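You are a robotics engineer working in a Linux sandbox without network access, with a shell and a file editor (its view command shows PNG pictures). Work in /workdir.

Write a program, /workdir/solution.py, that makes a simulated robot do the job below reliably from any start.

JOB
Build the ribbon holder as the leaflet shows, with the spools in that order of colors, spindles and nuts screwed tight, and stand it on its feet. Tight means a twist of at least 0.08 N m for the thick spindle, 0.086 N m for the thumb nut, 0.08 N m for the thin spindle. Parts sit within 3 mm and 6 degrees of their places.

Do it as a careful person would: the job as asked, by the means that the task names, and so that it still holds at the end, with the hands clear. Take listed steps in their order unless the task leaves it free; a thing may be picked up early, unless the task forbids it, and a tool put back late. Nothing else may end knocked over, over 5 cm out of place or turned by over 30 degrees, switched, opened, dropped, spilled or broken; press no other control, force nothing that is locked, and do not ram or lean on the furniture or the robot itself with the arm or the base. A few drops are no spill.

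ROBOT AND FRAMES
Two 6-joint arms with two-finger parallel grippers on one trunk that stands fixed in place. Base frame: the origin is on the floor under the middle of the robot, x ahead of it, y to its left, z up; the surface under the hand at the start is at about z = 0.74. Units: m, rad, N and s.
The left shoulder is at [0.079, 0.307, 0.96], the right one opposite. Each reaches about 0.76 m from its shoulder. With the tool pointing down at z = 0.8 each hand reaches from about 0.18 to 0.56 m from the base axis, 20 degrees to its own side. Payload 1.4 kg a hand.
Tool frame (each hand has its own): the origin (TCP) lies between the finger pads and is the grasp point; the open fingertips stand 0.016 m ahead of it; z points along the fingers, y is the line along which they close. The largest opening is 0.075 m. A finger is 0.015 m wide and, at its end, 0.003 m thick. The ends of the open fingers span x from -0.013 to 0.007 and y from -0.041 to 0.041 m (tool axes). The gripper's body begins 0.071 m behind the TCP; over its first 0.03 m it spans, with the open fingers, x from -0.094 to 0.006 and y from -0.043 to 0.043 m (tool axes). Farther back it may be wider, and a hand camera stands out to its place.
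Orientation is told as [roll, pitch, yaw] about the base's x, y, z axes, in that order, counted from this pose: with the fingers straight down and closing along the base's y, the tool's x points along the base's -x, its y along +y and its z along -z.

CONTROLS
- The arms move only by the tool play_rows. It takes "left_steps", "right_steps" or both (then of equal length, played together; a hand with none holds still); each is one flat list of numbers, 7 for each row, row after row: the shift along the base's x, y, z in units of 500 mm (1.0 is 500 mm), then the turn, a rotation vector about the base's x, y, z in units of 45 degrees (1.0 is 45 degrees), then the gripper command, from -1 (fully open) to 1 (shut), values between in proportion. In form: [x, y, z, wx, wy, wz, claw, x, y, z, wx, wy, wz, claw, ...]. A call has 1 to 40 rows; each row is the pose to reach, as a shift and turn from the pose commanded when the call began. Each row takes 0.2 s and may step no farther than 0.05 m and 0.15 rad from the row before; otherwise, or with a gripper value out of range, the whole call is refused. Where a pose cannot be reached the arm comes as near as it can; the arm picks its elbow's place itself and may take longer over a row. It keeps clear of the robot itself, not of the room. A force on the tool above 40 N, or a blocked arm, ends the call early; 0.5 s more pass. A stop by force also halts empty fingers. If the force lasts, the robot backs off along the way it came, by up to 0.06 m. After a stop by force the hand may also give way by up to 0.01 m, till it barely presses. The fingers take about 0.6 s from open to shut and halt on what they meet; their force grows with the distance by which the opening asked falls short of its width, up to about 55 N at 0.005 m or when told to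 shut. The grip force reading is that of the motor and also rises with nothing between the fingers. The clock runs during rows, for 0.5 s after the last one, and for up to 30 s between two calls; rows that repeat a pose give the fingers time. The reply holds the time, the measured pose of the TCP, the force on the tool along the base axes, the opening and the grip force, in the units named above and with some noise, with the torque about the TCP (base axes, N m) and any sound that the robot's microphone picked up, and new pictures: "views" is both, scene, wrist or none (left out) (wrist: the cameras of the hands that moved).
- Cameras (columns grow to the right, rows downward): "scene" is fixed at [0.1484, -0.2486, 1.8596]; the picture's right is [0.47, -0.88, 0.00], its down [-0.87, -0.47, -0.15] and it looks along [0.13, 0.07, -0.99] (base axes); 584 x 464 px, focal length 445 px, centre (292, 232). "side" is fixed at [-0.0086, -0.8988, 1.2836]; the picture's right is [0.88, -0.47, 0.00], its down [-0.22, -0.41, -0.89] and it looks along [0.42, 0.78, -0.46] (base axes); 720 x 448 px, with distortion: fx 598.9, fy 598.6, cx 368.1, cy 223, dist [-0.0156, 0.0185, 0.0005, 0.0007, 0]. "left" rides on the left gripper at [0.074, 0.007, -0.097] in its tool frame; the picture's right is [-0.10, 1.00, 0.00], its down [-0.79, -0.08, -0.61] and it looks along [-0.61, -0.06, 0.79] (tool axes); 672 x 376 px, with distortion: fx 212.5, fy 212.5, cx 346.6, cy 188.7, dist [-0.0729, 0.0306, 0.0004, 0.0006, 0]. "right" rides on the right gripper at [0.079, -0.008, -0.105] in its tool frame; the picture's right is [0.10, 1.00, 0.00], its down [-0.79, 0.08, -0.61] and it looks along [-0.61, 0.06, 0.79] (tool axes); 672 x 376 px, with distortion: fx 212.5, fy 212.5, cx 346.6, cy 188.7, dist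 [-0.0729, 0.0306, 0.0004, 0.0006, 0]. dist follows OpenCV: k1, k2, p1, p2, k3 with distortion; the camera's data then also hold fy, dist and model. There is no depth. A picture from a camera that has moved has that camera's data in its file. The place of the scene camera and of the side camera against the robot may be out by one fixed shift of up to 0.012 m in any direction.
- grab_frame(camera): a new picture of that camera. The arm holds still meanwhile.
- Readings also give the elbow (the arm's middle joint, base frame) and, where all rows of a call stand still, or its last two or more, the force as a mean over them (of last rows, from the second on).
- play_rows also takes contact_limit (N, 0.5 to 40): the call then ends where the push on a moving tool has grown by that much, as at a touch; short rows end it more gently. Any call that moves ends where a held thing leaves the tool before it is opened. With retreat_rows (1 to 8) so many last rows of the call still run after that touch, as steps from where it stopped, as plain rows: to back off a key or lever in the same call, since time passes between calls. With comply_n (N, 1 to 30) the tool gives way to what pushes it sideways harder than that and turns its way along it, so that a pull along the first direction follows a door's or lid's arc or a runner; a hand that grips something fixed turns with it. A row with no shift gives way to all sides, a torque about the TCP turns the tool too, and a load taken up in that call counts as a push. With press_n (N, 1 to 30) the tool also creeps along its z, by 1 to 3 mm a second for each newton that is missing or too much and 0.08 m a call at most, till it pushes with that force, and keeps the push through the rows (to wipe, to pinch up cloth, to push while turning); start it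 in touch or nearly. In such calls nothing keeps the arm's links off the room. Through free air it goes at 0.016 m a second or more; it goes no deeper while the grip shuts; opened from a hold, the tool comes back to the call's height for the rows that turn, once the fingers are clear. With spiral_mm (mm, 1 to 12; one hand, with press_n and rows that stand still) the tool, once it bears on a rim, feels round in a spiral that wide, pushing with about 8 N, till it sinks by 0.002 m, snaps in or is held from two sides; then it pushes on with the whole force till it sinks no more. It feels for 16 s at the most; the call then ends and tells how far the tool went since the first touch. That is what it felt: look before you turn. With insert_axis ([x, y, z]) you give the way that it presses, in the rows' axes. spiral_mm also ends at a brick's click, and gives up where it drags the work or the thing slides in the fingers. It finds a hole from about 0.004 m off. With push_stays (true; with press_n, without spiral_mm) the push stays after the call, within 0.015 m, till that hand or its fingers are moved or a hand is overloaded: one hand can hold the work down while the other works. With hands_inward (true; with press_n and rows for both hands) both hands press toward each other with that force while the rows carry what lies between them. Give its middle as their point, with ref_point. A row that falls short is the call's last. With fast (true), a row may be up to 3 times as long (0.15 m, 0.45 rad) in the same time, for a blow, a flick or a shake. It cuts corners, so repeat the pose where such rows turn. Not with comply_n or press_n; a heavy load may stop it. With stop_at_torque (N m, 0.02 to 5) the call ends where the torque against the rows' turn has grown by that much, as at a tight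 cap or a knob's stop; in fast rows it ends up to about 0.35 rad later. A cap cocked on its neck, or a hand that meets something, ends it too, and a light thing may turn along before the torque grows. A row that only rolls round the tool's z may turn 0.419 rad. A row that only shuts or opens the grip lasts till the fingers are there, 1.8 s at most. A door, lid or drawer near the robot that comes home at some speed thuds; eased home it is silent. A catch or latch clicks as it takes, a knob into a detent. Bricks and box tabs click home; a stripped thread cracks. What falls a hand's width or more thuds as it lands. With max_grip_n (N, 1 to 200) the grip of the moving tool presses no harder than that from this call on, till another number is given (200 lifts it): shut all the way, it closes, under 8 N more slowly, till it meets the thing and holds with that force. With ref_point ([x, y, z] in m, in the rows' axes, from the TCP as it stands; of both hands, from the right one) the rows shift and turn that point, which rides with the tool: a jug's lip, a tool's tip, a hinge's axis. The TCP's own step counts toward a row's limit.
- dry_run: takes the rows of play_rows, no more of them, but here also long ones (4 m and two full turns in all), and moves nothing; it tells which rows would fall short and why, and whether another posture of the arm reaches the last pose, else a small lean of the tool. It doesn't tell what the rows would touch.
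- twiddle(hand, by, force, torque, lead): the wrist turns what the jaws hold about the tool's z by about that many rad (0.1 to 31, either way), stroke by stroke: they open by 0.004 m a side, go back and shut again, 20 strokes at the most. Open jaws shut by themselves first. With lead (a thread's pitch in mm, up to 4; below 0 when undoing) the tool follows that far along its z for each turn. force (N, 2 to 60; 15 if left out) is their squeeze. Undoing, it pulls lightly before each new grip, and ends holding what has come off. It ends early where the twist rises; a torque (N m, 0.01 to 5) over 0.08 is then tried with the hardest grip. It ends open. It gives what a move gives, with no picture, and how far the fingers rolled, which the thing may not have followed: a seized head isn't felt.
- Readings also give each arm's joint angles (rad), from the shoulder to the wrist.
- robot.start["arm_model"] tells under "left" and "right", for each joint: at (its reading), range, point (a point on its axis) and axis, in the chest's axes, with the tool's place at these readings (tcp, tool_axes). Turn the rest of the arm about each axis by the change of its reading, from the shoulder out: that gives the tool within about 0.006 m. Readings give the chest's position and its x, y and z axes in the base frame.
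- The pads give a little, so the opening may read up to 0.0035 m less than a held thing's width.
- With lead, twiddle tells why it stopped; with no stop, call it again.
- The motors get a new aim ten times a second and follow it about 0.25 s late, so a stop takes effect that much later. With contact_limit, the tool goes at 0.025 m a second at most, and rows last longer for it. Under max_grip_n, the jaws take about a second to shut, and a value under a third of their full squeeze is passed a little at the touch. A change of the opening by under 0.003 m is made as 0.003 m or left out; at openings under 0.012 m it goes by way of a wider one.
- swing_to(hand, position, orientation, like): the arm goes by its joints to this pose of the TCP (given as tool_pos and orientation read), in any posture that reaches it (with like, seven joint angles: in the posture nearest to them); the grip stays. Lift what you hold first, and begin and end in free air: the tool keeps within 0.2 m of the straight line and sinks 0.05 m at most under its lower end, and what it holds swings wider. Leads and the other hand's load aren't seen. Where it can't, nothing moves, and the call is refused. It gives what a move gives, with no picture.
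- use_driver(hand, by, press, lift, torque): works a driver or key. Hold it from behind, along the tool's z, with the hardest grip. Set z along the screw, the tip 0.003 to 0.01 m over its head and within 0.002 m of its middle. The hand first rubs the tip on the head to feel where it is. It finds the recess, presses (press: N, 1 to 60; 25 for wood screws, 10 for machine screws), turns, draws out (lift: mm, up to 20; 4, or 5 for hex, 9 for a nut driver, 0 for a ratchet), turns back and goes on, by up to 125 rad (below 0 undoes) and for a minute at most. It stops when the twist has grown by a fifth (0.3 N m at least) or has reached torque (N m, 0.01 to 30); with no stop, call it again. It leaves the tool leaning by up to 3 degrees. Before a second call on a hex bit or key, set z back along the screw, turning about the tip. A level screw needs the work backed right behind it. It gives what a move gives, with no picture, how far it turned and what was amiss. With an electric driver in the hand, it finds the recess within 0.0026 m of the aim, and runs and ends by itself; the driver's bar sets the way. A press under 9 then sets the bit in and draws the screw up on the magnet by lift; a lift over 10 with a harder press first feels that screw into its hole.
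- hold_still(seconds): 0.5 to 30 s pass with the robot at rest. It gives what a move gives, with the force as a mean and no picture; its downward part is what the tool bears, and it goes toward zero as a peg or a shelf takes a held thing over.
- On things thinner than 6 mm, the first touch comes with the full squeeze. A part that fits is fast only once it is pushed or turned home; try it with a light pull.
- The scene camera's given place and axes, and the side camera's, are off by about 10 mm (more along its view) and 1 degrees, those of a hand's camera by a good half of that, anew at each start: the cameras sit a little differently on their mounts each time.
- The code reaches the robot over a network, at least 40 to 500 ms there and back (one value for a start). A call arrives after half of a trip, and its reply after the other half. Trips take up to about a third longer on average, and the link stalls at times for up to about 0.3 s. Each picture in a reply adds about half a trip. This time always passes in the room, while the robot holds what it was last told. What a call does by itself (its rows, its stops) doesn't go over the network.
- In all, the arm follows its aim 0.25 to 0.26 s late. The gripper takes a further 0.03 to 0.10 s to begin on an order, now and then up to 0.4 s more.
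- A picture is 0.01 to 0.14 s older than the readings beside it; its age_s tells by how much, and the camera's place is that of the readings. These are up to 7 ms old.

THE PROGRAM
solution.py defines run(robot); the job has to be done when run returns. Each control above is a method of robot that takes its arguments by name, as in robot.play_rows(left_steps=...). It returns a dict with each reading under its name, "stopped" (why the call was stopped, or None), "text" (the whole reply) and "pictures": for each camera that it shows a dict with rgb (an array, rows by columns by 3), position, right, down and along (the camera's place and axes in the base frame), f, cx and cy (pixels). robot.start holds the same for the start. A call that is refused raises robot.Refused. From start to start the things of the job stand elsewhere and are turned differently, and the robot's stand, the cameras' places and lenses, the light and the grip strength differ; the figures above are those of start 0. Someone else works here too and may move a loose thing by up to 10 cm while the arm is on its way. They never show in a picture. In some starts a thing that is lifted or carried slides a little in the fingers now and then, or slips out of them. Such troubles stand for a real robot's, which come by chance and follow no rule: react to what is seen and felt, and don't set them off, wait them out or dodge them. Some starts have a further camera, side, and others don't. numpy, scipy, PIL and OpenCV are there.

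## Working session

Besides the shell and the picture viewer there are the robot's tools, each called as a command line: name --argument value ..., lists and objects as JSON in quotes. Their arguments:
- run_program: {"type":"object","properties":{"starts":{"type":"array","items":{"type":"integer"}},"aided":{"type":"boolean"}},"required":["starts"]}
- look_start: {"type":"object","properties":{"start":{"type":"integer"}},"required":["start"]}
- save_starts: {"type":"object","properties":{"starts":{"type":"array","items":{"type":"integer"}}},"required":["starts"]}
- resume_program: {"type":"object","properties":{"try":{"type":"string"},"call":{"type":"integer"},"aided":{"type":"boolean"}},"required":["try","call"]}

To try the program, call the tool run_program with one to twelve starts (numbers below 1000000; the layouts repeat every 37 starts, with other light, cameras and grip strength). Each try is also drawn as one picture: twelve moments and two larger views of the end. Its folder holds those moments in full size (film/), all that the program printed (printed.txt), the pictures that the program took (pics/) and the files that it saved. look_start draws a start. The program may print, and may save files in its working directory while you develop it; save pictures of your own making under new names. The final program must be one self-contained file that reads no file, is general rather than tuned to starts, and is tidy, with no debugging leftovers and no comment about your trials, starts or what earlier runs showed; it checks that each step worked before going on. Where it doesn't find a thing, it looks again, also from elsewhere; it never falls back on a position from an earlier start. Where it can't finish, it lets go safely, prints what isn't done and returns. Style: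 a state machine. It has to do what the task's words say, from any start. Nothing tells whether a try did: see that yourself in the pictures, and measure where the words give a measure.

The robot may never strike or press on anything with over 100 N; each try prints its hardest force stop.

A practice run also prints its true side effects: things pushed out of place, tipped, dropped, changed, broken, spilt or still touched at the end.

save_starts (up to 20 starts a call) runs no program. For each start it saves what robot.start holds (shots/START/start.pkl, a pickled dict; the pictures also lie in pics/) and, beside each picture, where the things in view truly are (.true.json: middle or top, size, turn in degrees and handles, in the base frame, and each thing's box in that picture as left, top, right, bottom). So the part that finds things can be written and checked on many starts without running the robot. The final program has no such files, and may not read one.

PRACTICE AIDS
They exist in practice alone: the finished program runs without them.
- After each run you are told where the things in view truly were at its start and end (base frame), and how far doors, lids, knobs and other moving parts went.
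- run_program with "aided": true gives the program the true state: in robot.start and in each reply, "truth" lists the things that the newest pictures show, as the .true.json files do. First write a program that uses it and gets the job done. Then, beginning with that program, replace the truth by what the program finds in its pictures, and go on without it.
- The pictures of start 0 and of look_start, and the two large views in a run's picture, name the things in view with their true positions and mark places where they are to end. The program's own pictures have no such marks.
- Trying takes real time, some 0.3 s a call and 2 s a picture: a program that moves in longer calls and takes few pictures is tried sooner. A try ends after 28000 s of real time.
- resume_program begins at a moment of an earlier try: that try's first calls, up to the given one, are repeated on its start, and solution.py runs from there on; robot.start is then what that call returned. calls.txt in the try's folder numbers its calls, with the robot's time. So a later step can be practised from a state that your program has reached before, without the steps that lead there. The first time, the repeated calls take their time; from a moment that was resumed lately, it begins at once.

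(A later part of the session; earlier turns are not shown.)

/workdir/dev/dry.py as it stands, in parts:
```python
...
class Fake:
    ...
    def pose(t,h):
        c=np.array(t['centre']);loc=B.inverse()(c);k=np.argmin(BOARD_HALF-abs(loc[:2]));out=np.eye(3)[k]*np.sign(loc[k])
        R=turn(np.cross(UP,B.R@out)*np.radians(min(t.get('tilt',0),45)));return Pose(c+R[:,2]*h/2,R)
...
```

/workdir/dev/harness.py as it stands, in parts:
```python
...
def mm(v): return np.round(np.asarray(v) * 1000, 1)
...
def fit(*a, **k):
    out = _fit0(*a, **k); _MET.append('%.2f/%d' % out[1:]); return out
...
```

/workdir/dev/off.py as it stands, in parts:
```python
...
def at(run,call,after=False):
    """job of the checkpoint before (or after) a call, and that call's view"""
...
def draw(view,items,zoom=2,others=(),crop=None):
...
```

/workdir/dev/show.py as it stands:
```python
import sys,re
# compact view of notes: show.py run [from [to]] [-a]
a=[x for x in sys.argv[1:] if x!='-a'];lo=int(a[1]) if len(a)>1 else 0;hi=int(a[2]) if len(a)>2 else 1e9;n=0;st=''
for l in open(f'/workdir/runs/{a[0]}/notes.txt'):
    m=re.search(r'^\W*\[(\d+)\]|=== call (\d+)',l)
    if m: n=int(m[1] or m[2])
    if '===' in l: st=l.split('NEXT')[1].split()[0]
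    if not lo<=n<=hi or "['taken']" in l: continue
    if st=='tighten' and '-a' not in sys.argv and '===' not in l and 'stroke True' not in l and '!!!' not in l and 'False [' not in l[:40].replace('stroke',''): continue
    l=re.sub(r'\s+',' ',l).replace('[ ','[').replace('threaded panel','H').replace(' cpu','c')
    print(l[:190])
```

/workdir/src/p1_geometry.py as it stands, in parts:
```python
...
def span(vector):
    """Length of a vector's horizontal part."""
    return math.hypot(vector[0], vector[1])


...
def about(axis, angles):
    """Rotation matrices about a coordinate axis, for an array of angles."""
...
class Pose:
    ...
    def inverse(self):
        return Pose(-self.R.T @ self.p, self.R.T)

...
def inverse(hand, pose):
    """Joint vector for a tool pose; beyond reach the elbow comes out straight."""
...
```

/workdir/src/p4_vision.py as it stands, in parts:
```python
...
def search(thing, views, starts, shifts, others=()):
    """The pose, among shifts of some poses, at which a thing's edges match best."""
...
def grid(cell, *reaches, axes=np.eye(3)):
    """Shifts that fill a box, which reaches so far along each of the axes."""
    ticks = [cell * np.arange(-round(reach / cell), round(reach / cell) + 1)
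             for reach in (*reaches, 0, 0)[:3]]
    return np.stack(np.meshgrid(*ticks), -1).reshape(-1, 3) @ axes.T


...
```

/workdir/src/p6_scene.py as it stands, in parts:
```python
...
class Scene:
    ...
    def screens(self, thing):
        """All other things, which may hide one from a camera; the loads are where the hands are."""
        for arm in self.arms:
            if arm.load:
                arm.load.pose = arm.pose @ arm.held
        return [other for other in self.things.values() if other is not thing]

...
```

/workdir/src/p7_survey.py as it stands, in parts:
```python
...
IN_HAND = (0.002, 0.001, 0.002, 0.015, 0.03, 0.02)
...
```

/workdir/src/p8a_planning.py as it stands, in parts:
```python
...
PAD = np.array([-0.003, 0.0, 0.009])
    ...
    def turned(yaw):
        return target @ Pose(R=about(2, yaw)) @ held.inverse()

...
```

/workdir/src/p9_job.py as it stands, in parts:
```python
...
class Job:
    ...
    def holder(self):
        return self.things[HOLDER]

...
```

View /workdir/runs/033_start37/film.png

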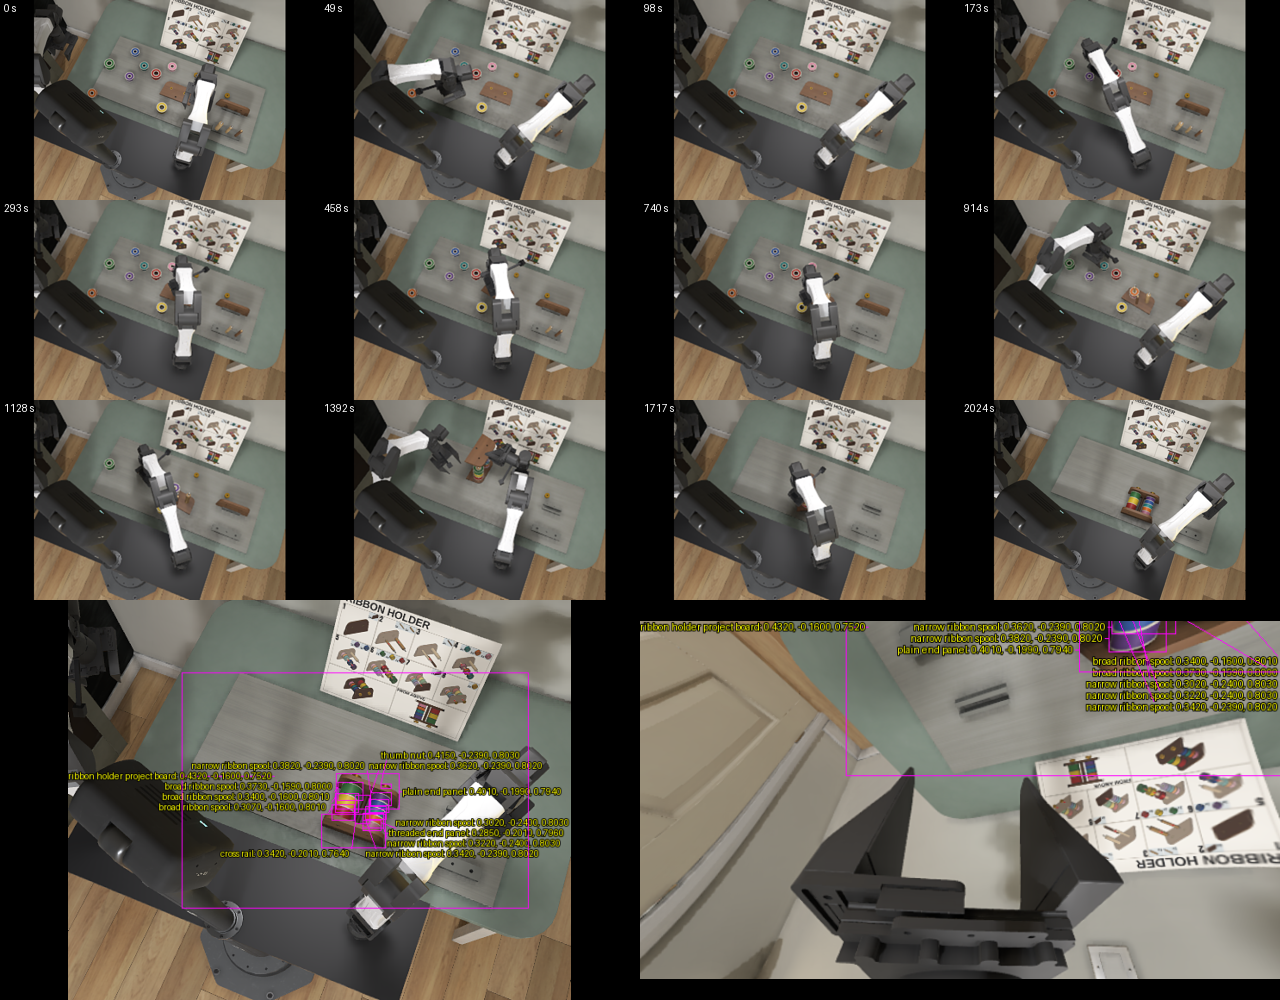

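```bash
cd /workdir; cat dev/montage.py; cat > dev/t.py <<'E'
from off import *
ims=[]
for run,call in [('033_start40',329),('033_start47',328),('033_start42',305),('033_start45',220),('033_start45',768),('033_start45',773)]:
    job,v=at(run,call); arm=job.right; th=arm.load; tool=arm.pose
    others=job.scene.screens(th)
    starts=[tool@arm.held.turned(about(1,a),PAD) for a in np.arange(-0.3,0.31,0.05)]
    st,sc=search(th,[v],starts,grid(0.001,0.009,0.002,0.009,axes=tool.R),others)
    A,B=(fit(th,[v],g,IN_HAND,others,tool.R) for g in (tool@arm.held,st))
    print(run,call,th.name,mm(arm.held.p),A[1:],mm((tool.inverse()@A[0]).p),B[1:],mm((tool.inverse()@B[0]).p),(tool.inverse()@B[0]).axis,mm(arm.opening))
    ims.append(draw(v,[(th,A[0])],3,others,crop=420))
cv2.imwrite('/tmp/a.png',np.vstack([np.hstack(ims[:3]),np.hstack(ims[3:])]))
E
python3 dev/t.py
```

```text
import sys,cv2,numpy as np
def montage(paths,out,cols,scale=1.0,labels=None):
    ims=[]
    for i,p in enumerate(paths):
        im=cv2.imread(p) if isinstance(p,str) else p
        if im is None: continue
        if scale!=1: im=cv2.resize(im,None,fx=scale,fy=scale,interpolation=cv2.INTER_CUBIC if scale>1 else cv2.INTER_AREA)
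        else: im=im.copy()
        lab=labels[i] if labels else (p[-30:] if isinstance(p,str) else str(i))
        cv2.putText(im,lab,(3,14),0,0.45,(0,255,255),1)
        ims.append(im)
    h=max(i.shape[0] for i in ims);w=max(i.shape[1] for i in ims)
    rows=(len(ims)+cols-1)//cols
    M=np.zeros((rows*h,cols*w,3),np.uint8)
    for i,im in enumerate(ims):
        M[i//cols*h:i//cols*h+im.shape[0],i%cols*w:i%cols*w+im.shape[1]]=im
    cv2.imwrite(out,M)
if __name__=='__main__':
    montage(sys.argv[4:],sys.argv[1],int(sys.argv[2]),float(sys.argv[3]))
033_start40 329 pink [-2.8  0.   2.6] (0.23809523809523808, 63) [-3.   0.5  2.2] (0.29508196721311475, 61) [-4.4  1.1  1.7] [ 0.1286 -0.0011 -0.9917] 48.4
033_start47 328 pink [-3.2  0.   2.4] (0.4426229508196721, 61) [-2.1 -0.9  1.4] (0.3770491803278688, 61) [ 3.6 -0.9 -5.6] [ 0.0181  0.0006 -0.9998] 47.7
033_start42 305 pink [-1.8  0.   3.8] (0.375, 64) [-2.  -0.2  2.9] (0.484375, 64) [-1.7 -0.3  0.2] [ 0.0804 -0.0009 -0.9968] 49.0
033_start45 220 thin [ -3.    0.  100.3] (0.44285714285714284, 70) [ -1.6   0.7 100.2] (0.44285714285714284, 70) [ -4.5   1.1 107.4] [-0.0101 -0.0082 -0.9999] 12.9
033_start45 768 nut 2 [-2.4  0.   7.3] (0.2857142857142857, 28) [-1.6  0.6  7.4] (0.6071428571428571, 28) [-1.3  0.9  6.5] [ 0.3006  0.0003 -0.9537] 26.2
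033_start45 773 nut 2 [-2.4  0.   7.3] (0.2857142857142857, 28) [-2.1  0.4  7.3] (0.5714285714285714, 28) [-0.6  0.9  5.3] [ 0.3013 -0.0005 -0.9535] 26.2
```

View /tmp/a.png

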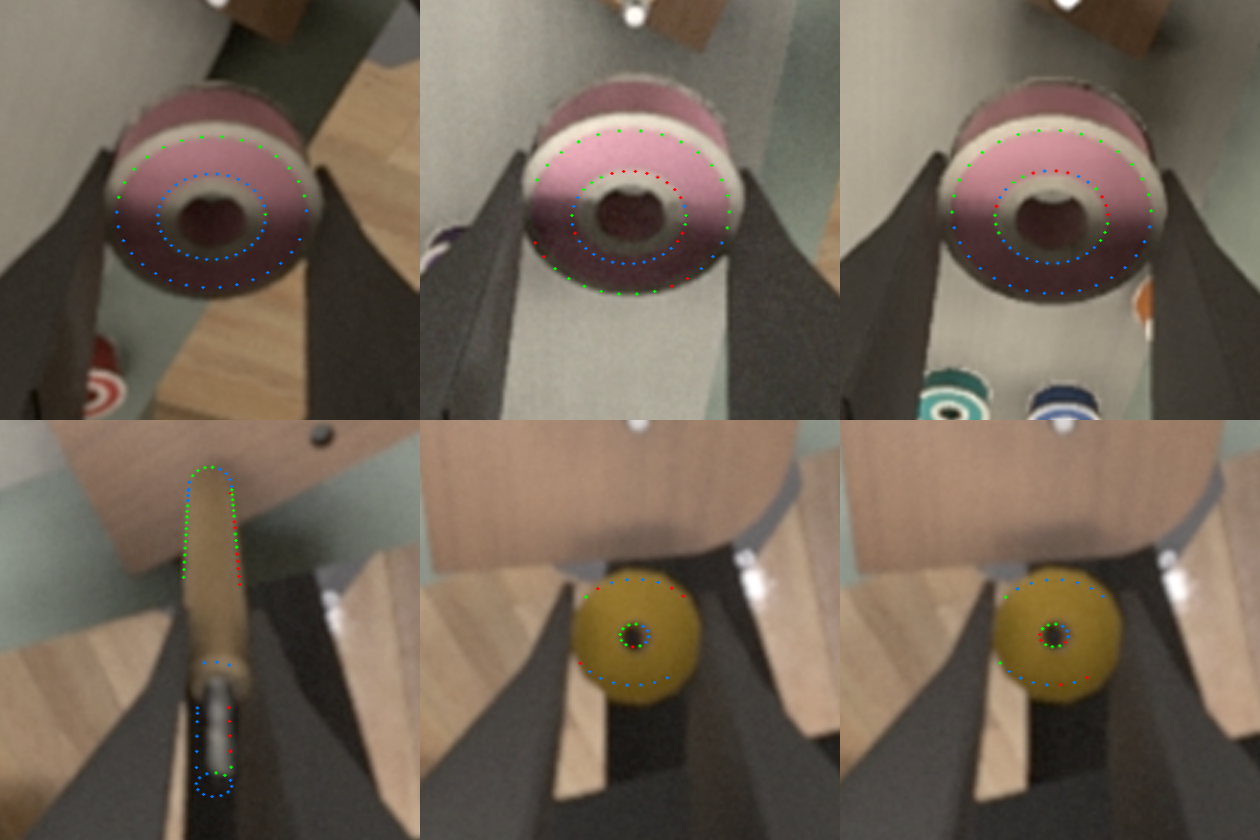

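```bash
cd /workdir; python3 dev/show.py 033_start45 205 232; echo; python3 dev/show.py 033_start45 752 772; echo; python3 dev/show.py 033_start45 330 345
```

```text
 [207] let go t 625.7 [395.9 -98.2 885.9] yaw -45.3 tilt [-0.1 0.1] roll -93.6 aim-p [1.1 2.1 -3.4] open 30.1 F [-0.9 -1.4 -0.2] Mz -0.02 
 [208] led to [377.2 -57.8 761. ] yaw 14.9 tilt [-0. -0.] guess [376. -60.1 761. ] yaw 14.7 tilt [0. 0.] 
 [211] locate r H True [376.6 -60.7 761.3] yaw 14.4 tilt [0.5 -0.2] 0.84/251 TRUE [378 -72 755] y-78.0 t0 
=== call 211 time 633.2c 66 NEXT take_part ['thin'] 
 [214] locate r thin True [424.9 -226.2 763. ] yaw 1.6 tilt [-0.2 0.5] 0.69/98 TRUE [422 -240 822] y-91.0 t0 
 [217] grip r thin t 649.0 [426.6 -228.8 863.3] yaw -73.6 tilt [-0.1 0.4] roll -84.9 aim-p [-0. -0. -0.2] open 12.6 F [1.6 1.2 -0.3] Mz 0.02 
=== call 218 time 651.2c 66 NEXT start_thread ['thin'] 
!!! [220] TROUBLE start_thread ['thin'] the thin is not to be seen in the fingers 
=== call 220 time 660.2c 67 NEXT recover ['thin'] 
=== call 220 time 660.2c 67 NEXT try_thread ['thin'] 
 [222] lift 0.3 0.44/70 0.44/70 0.74/225 
!!! [222] TROUBLE try_thread ['thin'] the thread of the thin didn't take 
=== call 222 time 662.5c 71 NEXT recover ['thin'] 
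=== call 223 time 668.8c 71 NEXT start_thread ['thin'] 
 [225] gauge thin [-1.9 1.1 100.3] axis [-0.0073 -0.0131 -0.9999] 0.51/65 0.49/67 
 [225] locate r H True [376.2 -60.5 761.4] yaw 14.6 tilt [0.4 -0.1] 0.74/221 TRUE [378 -72 755] y-78.0 t0 
 [226] settled [0.1 -0.1 1.2] [-0. -0.2 -0.1] 
 [228] sink -0.8 [-1.9 -1.2 0.8] 
 [230] sink 3.8 [0. -0.8 -3.8] 
 [231] stroke False t 696.7 [374.1 -18. 867.5] yaw 112.3 tilt [0.2 0.5] roll 107.4 aim-p [-1. -0.8 -11.5] open 12.9 F [-0.2 -1.1 6.5] Mz 0.06 
=== call 231 time 696.7c 72 NEXT try_thread ['thin'] 

 [754] stroke True t 2063.7 [449.6 -82.2 894.6] yaw -36.1 tilt [-0.9 -0.9] roll -105.1 aim-p [0. 0. 0.] open 26.6 F [3. 2.6 4.4] Mz -0.23 
=== call 757 time 2069.0c 120 NEXT check_part ['nut 1'] 
 [760] locate r H True [414. -59.5 760.5] yaw -110.0 tilt [-0.3 -0.2] 0.85/87 TRUE [416 -71 755] y157.0 t0 
 [760] height nut 1 1.3 0.88/42 
=== call 760 time 2074.6c 120 NEXT place_holder ['nut 2'] 
=== call 760 time 2074.6c 121 NEXT take_part ['nut 2'] 
 [763] locate r nut 2 True [477.1 -368.6 755.6] yaw 0.1 tilt [2.7 5.9] 0.93/42 TRUE [469 -379 752] y-20.0 t42 
 [765] grip r nut 2 t 2089.9 [477.4 -371.4 762.8] yaw -89.8 tilt [2.5 5.7] roll -91.3 aim-p [0.1 -0.2 -1.1] open 26.2 F [-2.3 0.3 0.7] Mz 0.02 
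=== call 766 time 2092.2c 121 NEXT start_thread ['nut 2'] 
!!! [768] TROUBLE start_thread ['nut 2'] the nut 2 is not to be seen in the fingers 
=== call 768 time 2100.7c 122 NEXT recover ['nut 2'] 
=== call 768 time 2100.7c 122 NEXT try_thread ['nut 2'] 
 [770] lift 1.2 0.29/28 0.61/28 0.79/71 
!!! [770] TROUBLE try_thread ['nut 2'] the thread of the nut 2 didn't take 
=== call 770 time 2103.2c 125 NEXT recover ['nut 2'] 
=== call 771 time 2108.4c 125 NEXT start_thread ['nut 2'] 

 [331] let go t 967.1 [482.7 -27.5 780.3] yaw 134.9 tilt [-21.1 -21.2] roll 5.3 aim-p [-3.3 1.8 -13.3] open 67.9 F [-1.1 1. 0.7] Mz 0.01 
 [336] locate r pink True [493.2 -36.9 768.8] yaw 0.0 tilt [0. 0.] TRUE [496 -54 759] y86.0 t0 
 [339] grip r pink t 992.7 [492.5 -33.6 769.6] yaw 104.9 tilt [-0. -0.] roll 105.6 aim-p [-0. -0.3 0.8] open 47.9 F [1.4 -0.1 0. ] Mz 0.0 
=== call 340 time 994.9c 83 NEXT slip_on ['pink'] 
 [341] SAYS ['right hand out of reach, approached as far as the arm can: row 21 (row 21: joint 4 at its end (1 is at the shoulder); short by 0.011 m and 0.14 rad)'] 
!!! [342] TROUBLE slip_on ['pink'] play_rows was refused: row 1 steps farther than a row can; nothing moved 
=== call 342 time 1000.5c 83 NEXT recover ['pink'] 
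 [344] SAYS ['right hand out of reach, approached as far as the arm can: row 1 (row 1: joint 4 at its end (1 is at the shoulder); short by 0.01 m and 0.017 rad)'] 
=== call 344 time 1003.7c 84 NEXT slip_on ['pink'] 
```

```bash
cd /workdir; python3 dev/show.py 033_start42 296 400 | head -60; cat dev/calls.py
```

```text
 [300] locate r pink True [308.8 103.6 769. ] yaw 0.0 tilt [0. 0.] TRUE [320 99 759] y-72.0 t0 
 [302] grip r pink t 898.9 [310.3 102. 772.8] yaw -15.0 tilt [-0.1 0.1] roll -102.7 aim-p [0.8 0.4 -0.9] open 49.0 F [-1.1 -1.7 -0.6] Mz 0.01 
=== call 303 time 901.1c 74 NEXT slip_on ['pink'] 
!!! [305] TROUBLE slip_on ['pink'] the pink is not to be seen in the fingers 
=== call 305 time 907.0c 75 NEXT recover ['pink'] 
=== call 306 time 909.2c 75 NEXT slip_on ['pink'] 
 [308] gauge pink [-2.2 0. 2.9] axis [0.008 -0.0016 -1. ] 0.48/64 0.72/64 0.66/64 
 [308] locate r H True [316.7 -62.1 761.7] yaw -11.6 tilt [0.4 0.8] 0.75/386 TRUE [328 -65 755] y-102.0 t0 
 [309] settled [0. -0.6 -0.3] [-0.1 0. -0. ] 
 [310] sink 10.3 [0.2 0.3 -10.3] 
 [312] let go t 930.4 [332.1 -24.1 833.8] yaw 153.3 tilt [0.7 1.3] roll 64.5 aim-p [-0.4 0. -1.1] open 62.0 F [-0.2 0.7 1.1] Mz -0.03 
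=== call 313 time 933.3c 75 NEXT check_part ['pink'] 
 [316] locate r H True [316.2 -62.4 762.1] yaw -11.4 tilt [0.5 1. ] 0.79/399 TRUE [328 -66 755] y-102.0 t0 
 [316] height pink 6.0 0.67/51 
=== call 316 time 939.2c 76 NEXT place_holder ['orange'] 
=== call 316 time 939.2c 76 NEXT take_part ['orange'] 
 [325] locate r orange True [232.5 172.3 770.9] yaw 0.3 tilt [-0.3 -18.1] TRUE [249 169 758] y-113.0 t21 
 [330] grip r orange t 961.4 [230.5 172.1 780.2] yaw 138.6 tilt [15.2 -1.7] roll 105.5 aim-p [-0.1 -0.1 -0.6] open 48.6 F [0.8 1.2 -0.2] Mz 0.02 
 [335] let go t 977.0 [361.8 -216.6 784.4] yaw 75.0 tilt [21.4 -6.1] roll 101.5 aim-p [0.9 0.8 -4.9] open 67.6 F [-0.6 -0.5 0.1] Mz -0.01 
 [340] locate r orange True [365.9 -214.6 769. ] yaw 0.0 tilt [0. 0.] TRUE [375 -218 759] y-175.0 t0 
 [342] grip r orange t 998.1 [366.6 -217.3 772. ] yaw -59.8 tilt [-0.4 0. ] roll -98.1 aim-p [0.5 0.1 -0.6] open 48.9 F [0.4 -0.5 0.8] Mz 0.01 
=== call 343 time 1000.3c 80 NEXT slip_on ['orange'] 
 [345] gauge orange [-3.2 -0.2 3.1] axis [-0.0034 -0.001 -1. ] 0.97/64 0.91/64 0.94/64 
 [345] locate r H True [317.7 -63.1 761.6] yaw -11.5 tilt [0.1 0.2] 0.79/229 TRUE [328 -66 755] y-102.0 t0 
 [346] settled [-0.7 -0.1 -2.4] [-0.4 0.3 0. ] 
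 [347] sink -22.0 [-1.4 0.2 22. ] 
 [348] sink -21.1 [-1.7 0.9 21.1] 
 [350] sink 23.9 [1.7 6.9 -23.9] 
 [352] let go t 1031.7 [334.4 -27.6 819.1] yaw -86.5 tilt [0.2 1.5] roll -45.8 aim-p [-0.8 -1.2 13.6] open 61.9 F [-0.1 -0.1 0.5] Mz 0.01 
=== call 353 time 1034.7c 81 NEXT check_part ['orange'] 
 [356] locate r H True [326. -86.7 762.3] yaw -22.9 tilt [0.2 0.2] 0.41/264 0.72/327 TRUE [335 -90 755] y-113.0 t0 
 [358] locate r H True [322.6 -89. 760.6] yaw -23.0 tilt [-0.3 0.9] 0.47/51 0.81/369 TRUE [335 -90 755] y-113.0 t0 
 [360] locate r H True [322.8 -88.5 761.2] yaw -23.0 tilt [-0.3 0.8] 0.13/52 0.84/378 TRUE [335 -90 755] y-113.0 t0 
 [364] locate l H True [323.2 -87.6 761.3] yaw -23.2 tilt [-0.1 0.7] 0.25/52 0.80/371 TRUE [335 -90 755] y-113.0 t0 
 [366] locate l H True [324.5 -87.4 759.5] yaw -23.2 tilt [0.1 0.7] 0.13/52 0.84/390 TRUE [335 -90 755] y-113.0 t0 
 [366] height orange None 0.09/53 
!!! [366] TROUBLE check_part ['orange'] the orange is not at its place 
=== call 366 time 1068.9c 84 NEXT place_holder ['orange'] 
=== call 366 time 1068.9c 84 NEXT take_part ['orange'] 
 [370] locate r orange False [333.6 -25.6 801.6] yaw -11.5 tilt [0.1 0.2] TRUE [341 -26 785] y-174.0 t41 
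 [373] locate r orange False [333.6 -25.6 801.6] yaw -11.5 tilt [0.1 0.2] TRUE [341 -26 785] y-174.0 t41 
 [376] locate l orange False [333.6 -25.6 801.6] yaw -11.5 tilt [0.1 0.2] TRUE [341 -26 785] y-174.0 t41 
 [379] locate r orange False [333.6 -25.6 801.6] yaw -11.5 tilt [0.1 0.2] TRUE [341 -26 785] y-174.0 t41 
 [381] locate r orange False [333.6 -25.6 801.6] yaw -11.5 tilt [0.1 0.2] TRUE [341 -26 785] y-174.0 t41 
 [384] locate l orange True [332.9 -21.5 782.8] yaw 1.9 tilt [-10.6 -19.6] TRUE [341 -26 785] y-174.0 t41 
 [388] locate r orange False [332.9 -21.5 782.8] yaw 1.9 tilt [-10.6 -19.6] TRUE [341 -26 785] y-174.0 t41 
 [391] locate r orange False [332.9 -21.5 782.8] yaw 1.9 tilt [-10.6 -19.6] TRUE [341 -26 785] y-174.0 t41 
 [394] locate l orange False [332.9 -21.5 782.8] yaw 1.9 tilt [-10.6 -19.6] TRUE [341 -26 785] y-174.0 t41 
 [397] locate r orange False [332.9 -21.5 782.8] yaw 1.9 tilt [-10.6 -19.6] TRUE [341 -26 785] y-174.0 t41 
 [399] locate r orange False [332.9 -21.5 782.8] yaw 1.9 tilt [-10.6 -19.6] TRUE [341 -26 785] y-174.0 t41 
import sys; sys.path.insert(0,'/workdir/dev')
from off import *
def calls(run,a,b,hand='right'):
    L=readlog(run);base,_=base_of(run)
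    for i in range(a,b+1):
        if not 0<=i-base<len(L): continue
        n,k,r=L[i-base]
        if 'left_tool_pos' not in r: print(i,n,r.get('text','')[:80]);continue
        p=read_pose(r,hand);rows=np.reshape(k.get(hand+'_steps',[]),(-1,7))
        print(i,n[:4],len(rows),'last',mm(rows[-1,:3]*.5) if len(rows) else '','t',r['time_s'],'p',mm(p.p),'lean %.0f'%deg(angle_between(p.axis,-UP)),'q',np.round(inverse(hand,p),2),'F',r[hand+'_wrist_force'],'w',mm(r[hand+'_gripper_width']),(r['stopped'] or '')[:30])
if __name__=='__main__': calls(sys.argv[1],int(sys.argv[2]),int(sys.argv[3]),*sys.argv[4:])
```

```bash
cd /workdir; python3 dev/calls.py 033_start42 343 353; python3 dev/calls.py 033_start42 309 312; cat > dev/t.py <<'E'
from off import *
ims=[]
for run,call in [('033_start42',316),('033_start42',345),('033_start42',356),('033_start42',360)]:
    job,v=at(run,call,True); 
    ims.append(draw(v,[(job.holder,job.holder.pose)],1))
    print(call,[ (t['name'][:8],mm(t['centre']),t.get('tilt')) for t in v.truth if span(np.array(t['centre'])-job.holder.pose.p)<0.1])
cv2.imwrite('/tmp/a.png',np.vstack([np.hstack(ims[:2]),np.hstack(ims[2:])]))
E
python3 dev/t.py
```

```text
343 play 7 last [-1.1 -0.2 30.5] t 1000.3 p [ 375.7 -216.1  801.7] lean 2 q [ 0.39  0.38  2.13  0.6  -0.01 -1.71] F [-1.5, -0.4, -0.1] w 48.9 
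344 play 14 last [-37.  230.2 121.5] t 1004.6 p [343.3  15.7 928.9] lean 4 q [ 0.9   0.69  1.09  1.3  -0.03 -0.77] F [-2.8, -3.6, -2.0] w 48.9 
345 play 12 last [0. 0. 0.] t 1007.8 p [340.6  15.5 925.3] lean 3 q [ 0.9   0.71  1.07  1.32 -0.04 -0.74] F [0.0, -0.1, 0.2] w 48.9 
346 play 15 last [  1.8 -39.6  -2.3] t 1012.1 p [341.  -24.8 919.8] lean 2 q [ 0.84  0.58  1.3   1.23 -0.03 -0.79] F [0.4, -0.9, -0.9] w 48.9 
347 play 22 last [  0.6   0.5 -42.7] t 1017.3 p [340.5 -23.9 912.3] lean 4 q [ 0.85  0.54  1.4   1.13 -0.01 -0.78] F [-0.9, 0.8, 13.5] w 48.9 
348 play 8 last [ 0.5 -0.   0. ] t 1019.8 p [340.7 -23.2 911.4] lean 4 q [ 0.85  0.54  1.4   1.13 -0.01 -0.78] F [-3.5, -0.4, 11.0] w 48.9 
349 play 11 last [ 0.4 -0.2 18. ] t 1022.7 p [341.  -23.2 912.4] lean 4 q [ 0.85  0.55  1.38  1.15 -0.02 -0.79] F [-2.9, -1.4, 3.4] w 48.9 
350 play 19 last [  2.   -1.  -34.1] t 1027.3 p [344.9 -17.2 866.6] lean 4 q [ 0.84  0.64  1.43  1.04 -0.05 -0.8 ] F [-1.6, 0.7, -0.1] w 47.8 
351 play 12 last [ -0.7   0.5 -43.9] t 1030.5 p [342.8 -22.3 820.8] lean 3 q [ 0.84  0.7   1.52  0.9  -0.05 -0.8 ] F [-0.2, -0.1, -0.8] w 47.8 
352 play 1 last [-0. -0.  0.] t 1031.7 p [343.  -22.5 820.8] lean 3 q [ 0.84  0.7   1.52  0.9  -0.05 -0.8 ] F [-0.1, -0.1, 0.5] w 61.9 
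353 play 11 last [ 0.2  0.2 70.3] t 1034.7 p [342.9 -24.7 887. ] lean 3 q [ 0.83  0.64  1.34  1.17 -0.06 -0.81] F [-2.4, -2.1, -1.3] w 61.9 
309 play 15 last [-33.1  18.7   2.1] t 920.8 p [341.1 -22.5 923.8] lean 3 q [ 0.66  0.54  1.37  1.21 -0.04  1.12] F [0.5, 0.0, -0.8] w 49.0 
310 play 22 last [ -0.2   0.9 -43.8] t 926.0 p [341.3 -21.  881.9] lean 3 q [ 0.66  0.56  1.5   1.05 -0.05  1.12] F [-0.1, 0.1, 0.1] w 49.0 
311 play 12 last [ -0.2   0.7 -43.9] t 929.2 p [341.2 -20.8 837.4] lean 3 q [ 0.66  0.62  1.59  0.9  -0.05  1.13] F [0.1, 0.8, -1.1] w 49.0 
312 play 1 last [-0. -0.  0.] t 930.4 p [341.1 -20.6 837.4] lean 3 q [ 0.66  0.62  1.59  0.9  -0.05  1.13] F [-0.2, 0.7, 1.1] w 62.0 
316 [('threaded', array([328., -66., 755.]), 0), ('narrow r', array([344., -29., 771.]), 0), ('cross ra', array([298., -60., 813.]), 0), ('thick sp', array([ 327., -107.,  820.]), 0), ('thin spi', array([343., -28., 820.]), 0)]
345 [('threaded', array([328., -66., 755.]), 0), ('narrow r', array([344., -29., 771.]), 0), ('narrow r', array([342.,  12., 909.]), 1), ('cross ra', array([298., -60., 813.]), 0), ('thick sp', array([ 327., -107.,  820.]), 0), ('thin spi', array([343., -28., 820.]), 0)]
356 [('threaded', array([335., -90., 755.]), 0), ('narrow r', array([359., -55., 771.]), 0), ('narrow r', array([341., -26., 785.]), 41), ('cross ra', array([308., -78., 813.]), 0), ('thick sp', array([ 327., -130.,  820.]), 0), ('thin spi', array([358., -56., 820.]), 0)]
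360 [('threaded', array([335., -90., 755.]), 0), ('narrow r', array([359., -55., 771.]), 0), ('narrow r', array([341., -26., 785.]), 41), ('cross ra', array([308., -78., 813.]), 0), ('thick sp', array([ 327., -130.,  820.]), 0), ('thin spi', array([358., -56., 820.]), 0)]
```

View /tmp/a.png

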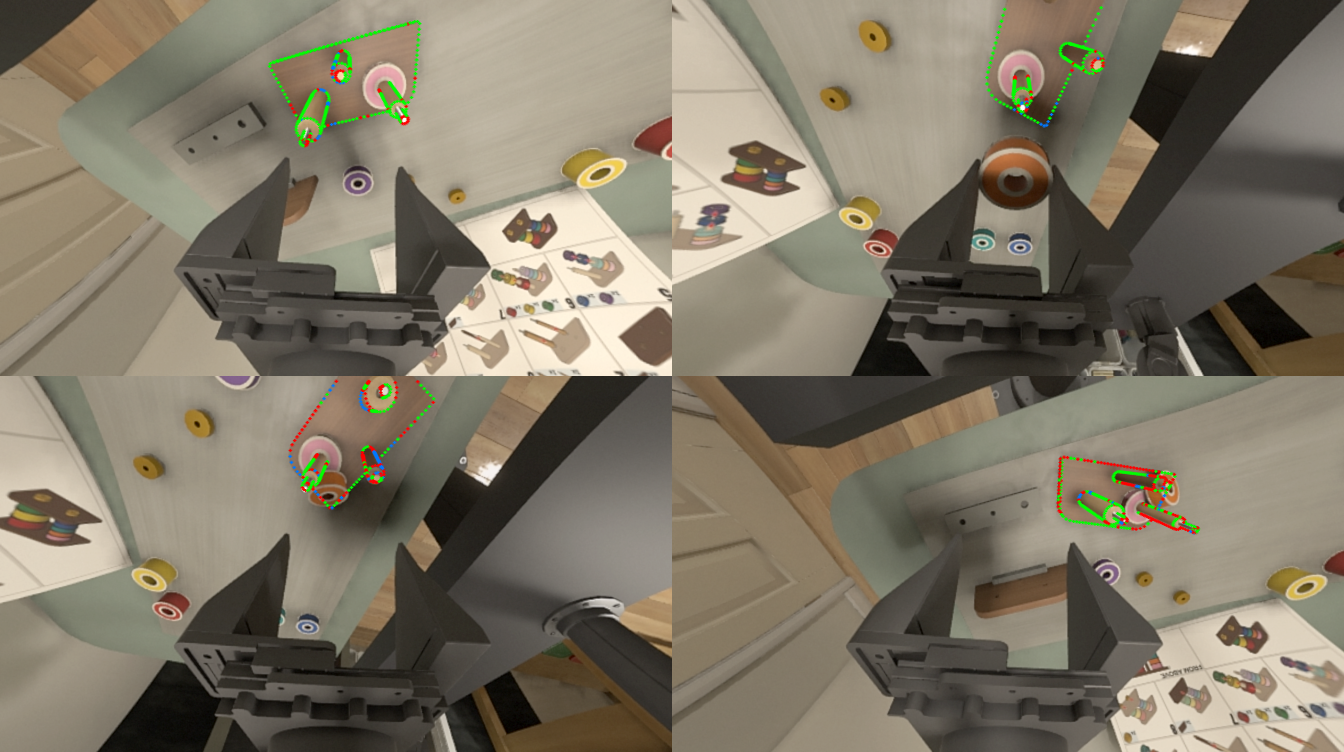

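```bash
cd /workdir; python3 dev/show.py 033_start59 560 640 | cut -c1-170 | head -48; echo ...; python3 dev/show.py 033_start59 925 1000 | cut -c1-170 | tail -22
```

```text
 [560] led to [487.9 7.6 761. ] yaw -98.1 tilt [-0. -0.] guess [479.2 6. 761. ] yaw -97.8 tilt [0. 0.] 
 [563] locate r H True [479.5 6.4 759.3] yaw -97.7 tilt [0.7 0.5] 0.69/172 TRUE [480 19 755] y173.0 t0 
=== call 563 time 1530.1c 102 NEXT take_panel ['plain panel'] 
 [565] locate r plain panel True [442.1 -265.7 791.5] yaw 176.8 tilt [2.2 89.9] 0.77/142 TRUE [445 -255 794] y-90.0 t90 
 [569] grip r plain panel t 1546.9 [435.5 -267.7 828.9] yaw -91.4 tilt [0.1 0.5] roll -77.7 aim-p [0.2 -0.6 -0.9] open 11.8 F [-0.6 -0.1 -0.9] Mz -0.05 
=== call 570 time 1549.0c 102 NEXT lay_on ['plain panel'] 
 [574] locate l H True [473.8 6.8 760.6] yaw -98.7 tilt [0.3 -1.3] 0.62/204 TRUE [480 19 755] y173.0 t0 
 [576] watch [469.6 1.6 919.7] yaw -98.8 tilt [-1.1 -0.3] held [-1.8 4.9 34.5] 0.90/182 threaded [480 19 755] y173.0 t0 | plain end [471 15 915] y173.0 t1 
 [578] watch [470.4 4.7 906.4] yaw -98.7 tilt [-0.2 -0.6] held [-1.8 4.4 34.4] 0.92/182 threaded [480 19 755] y173.0 t0 | plain end [471 18 902] y173.0 t1 
 [580] watch [470.1 5.8 906.5] yaw -98.8 tilt [-0. -0.9] held [-1.3 4.1 34.3] 0.90/182 threaded [480 19 755] y173.0 t0 | plain end [471 19 903] y173.0 t1 
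 [581] sink 1.5 [1.1 0.7 -1.4] 
 [583] sink 0.9 [1.5 0.6 -0.8] 
 [585] sink 0.7 [1.3 0.6 -0.7] 
 [587] sink 0.8 [2.9 1. -0.7] 
 [589] sink 0.5 [2.9 0.4 -0.5] 
 [591] sink 0.5 [1.3 1. -0.4] 
 [593] sink 1.0 [0.9 1. -1. ] 
 [595] sink 0.3 [1.4 0.8 -0.3] 
 [597] sink 0.7 [0.2 0.6 -0.7] 
 [599] sink 0.1 [3. -0.4 -0. ] 
 [601] sink 0.5 [1.3 0.5 -0.5] 
 [603] sink 0.7 [1. 0.8 -0.7] 
 [605] sink 1.0 [2.1 -0.6 -1. ] 
 [607] sink 0.6 [2.4 0.4 -0.5] 
!!! [607] TROUBLE lay_on ['plain panel'] the plain panel didn't go into its place 
=== call 607 time 1665.2c 105 NEXT recover ['plain panel'] 
=== call 610 time 1672.1c 105 NEXT lay_on ['plain panel'] 
 [613] locate l H True [476.5 6.4 761. ] yaw -99.1 tilt [-0.1 -0.7] 0.65/116 TRUE [480 19 755] y173.0 t0 
 [615] watch [474.1 7.3 929.6] yaw -98.9 tilt [0.4 -1.4] held [-1.2 5.2 34.7] 0.90/182 threaded [480 19 755] y173.0 t0 | plain end [475 21 925] y173.0 t1 
 [617] watch [475.1 7.6 909.8] yaw -99.2 tilt [0.3 -1.2] held [-0.7 4.7 35.7] 0.93/182 threaded [480 19 755] y173.0 t0 | plain end [476 21 906] y173.0 t1 
 [619] watch [473.7 7.3 904.3] yaw -99.1 tilt [-0.1 -0.4] held [-0.5 4.4 35.8] 0.88/147 threaded [480 19 755] y173.0 t0 | plain end [475 21 900] y173.0 t1 
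 [621] watch [474.3 7.3 904.6] yaw -99.1 tilt [-0.1 -0.3] held [-0.3 4.2 36.5] 0.89/147 threaded [480 19 755] y173.0 t0 | plain end [475 21 901] y173.0 t1 
 [623] sink 1.5 [1.6 0.8 -1.5] 
 [625] sink 1.5 [2.3 -0.4 -1.5] 
 [627] sink 1.5 [2.4 0.1 -1.5] 
 [629] sink 1.4 [1.7 1. -1.3] 
 [631] sink 1.9 [2.5 0.1 -1.8] 
 [633] sink 1.4 [2.1 0.5 -1.4] 
 [635] sink 1.4 [1.5 0.4 -1.4] 
 [637] sink 1.3 [0.9 -0.3 -1.3] 
 [639] sink 1.3 [2.1 -0.1 -1.3] 
...
 [925] locate r H True [334.6 -85.6 759.5] yaw -98.1 tilt [-0.3 0.1] 0.79/101 TRUE [337 -77 755] y174.0 t0 
=== call 925 time 2571.3c 121 NEXT take_part ['nut 1'] 
 [948] locate r nut 1 True [254.8 -189.7 764.1] yaw 0.0 tilt [0.1 0.3] 1.00/42 TRUE [261 -184 757] y-143.0 t0 
 [952] grip r nut 1 t 2588.9 [251.1 -188.2 770.1] yaw 150.0 tilt [-0. 0.5] roll 50.8 aim-p [0.7 -0. -0.4] open 27.0 F [0.7 0.2 -0.4] Mz -0.02 
=== call 953 time 2591.0c 121 NEXT start_thread ['nut 1'] 
 [956] gauge nut 1 [-4.7 0.4 5.3] axis [0.0013 0. -1. ] 0.93/30 0.93/30 
 [956] locate r H True [334.6 -85.9 759.6] yaw -97.7 tilt [0. 0.3] 0.83/145 TRUE [337 -77 755] y174.0 t0 
 [957] settled [-0.9 0.4 -0.7] [-0.4 0.3 -0.1] 
 [959] sink 0.8 [0.2 0.3 -0.8] 
 [961] sink 0.2 [0.7 0.1 -0.2] 
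 [963] sink 5.8 [-0.6 -0.2 -5.8] 
 [964] stroke False t 2631.1 [372.2 -95. 900.9] yaw 98.6 tilt [0.4 0.7] roll 107.4 aim-p [-0.9 0.1 -8.3] open 27.0 F [-0.5 -0.2 4.5] Mz 0.03 
=== call 965 time 2632.6c 123 NEXT tighten ['nut 1'] 
```

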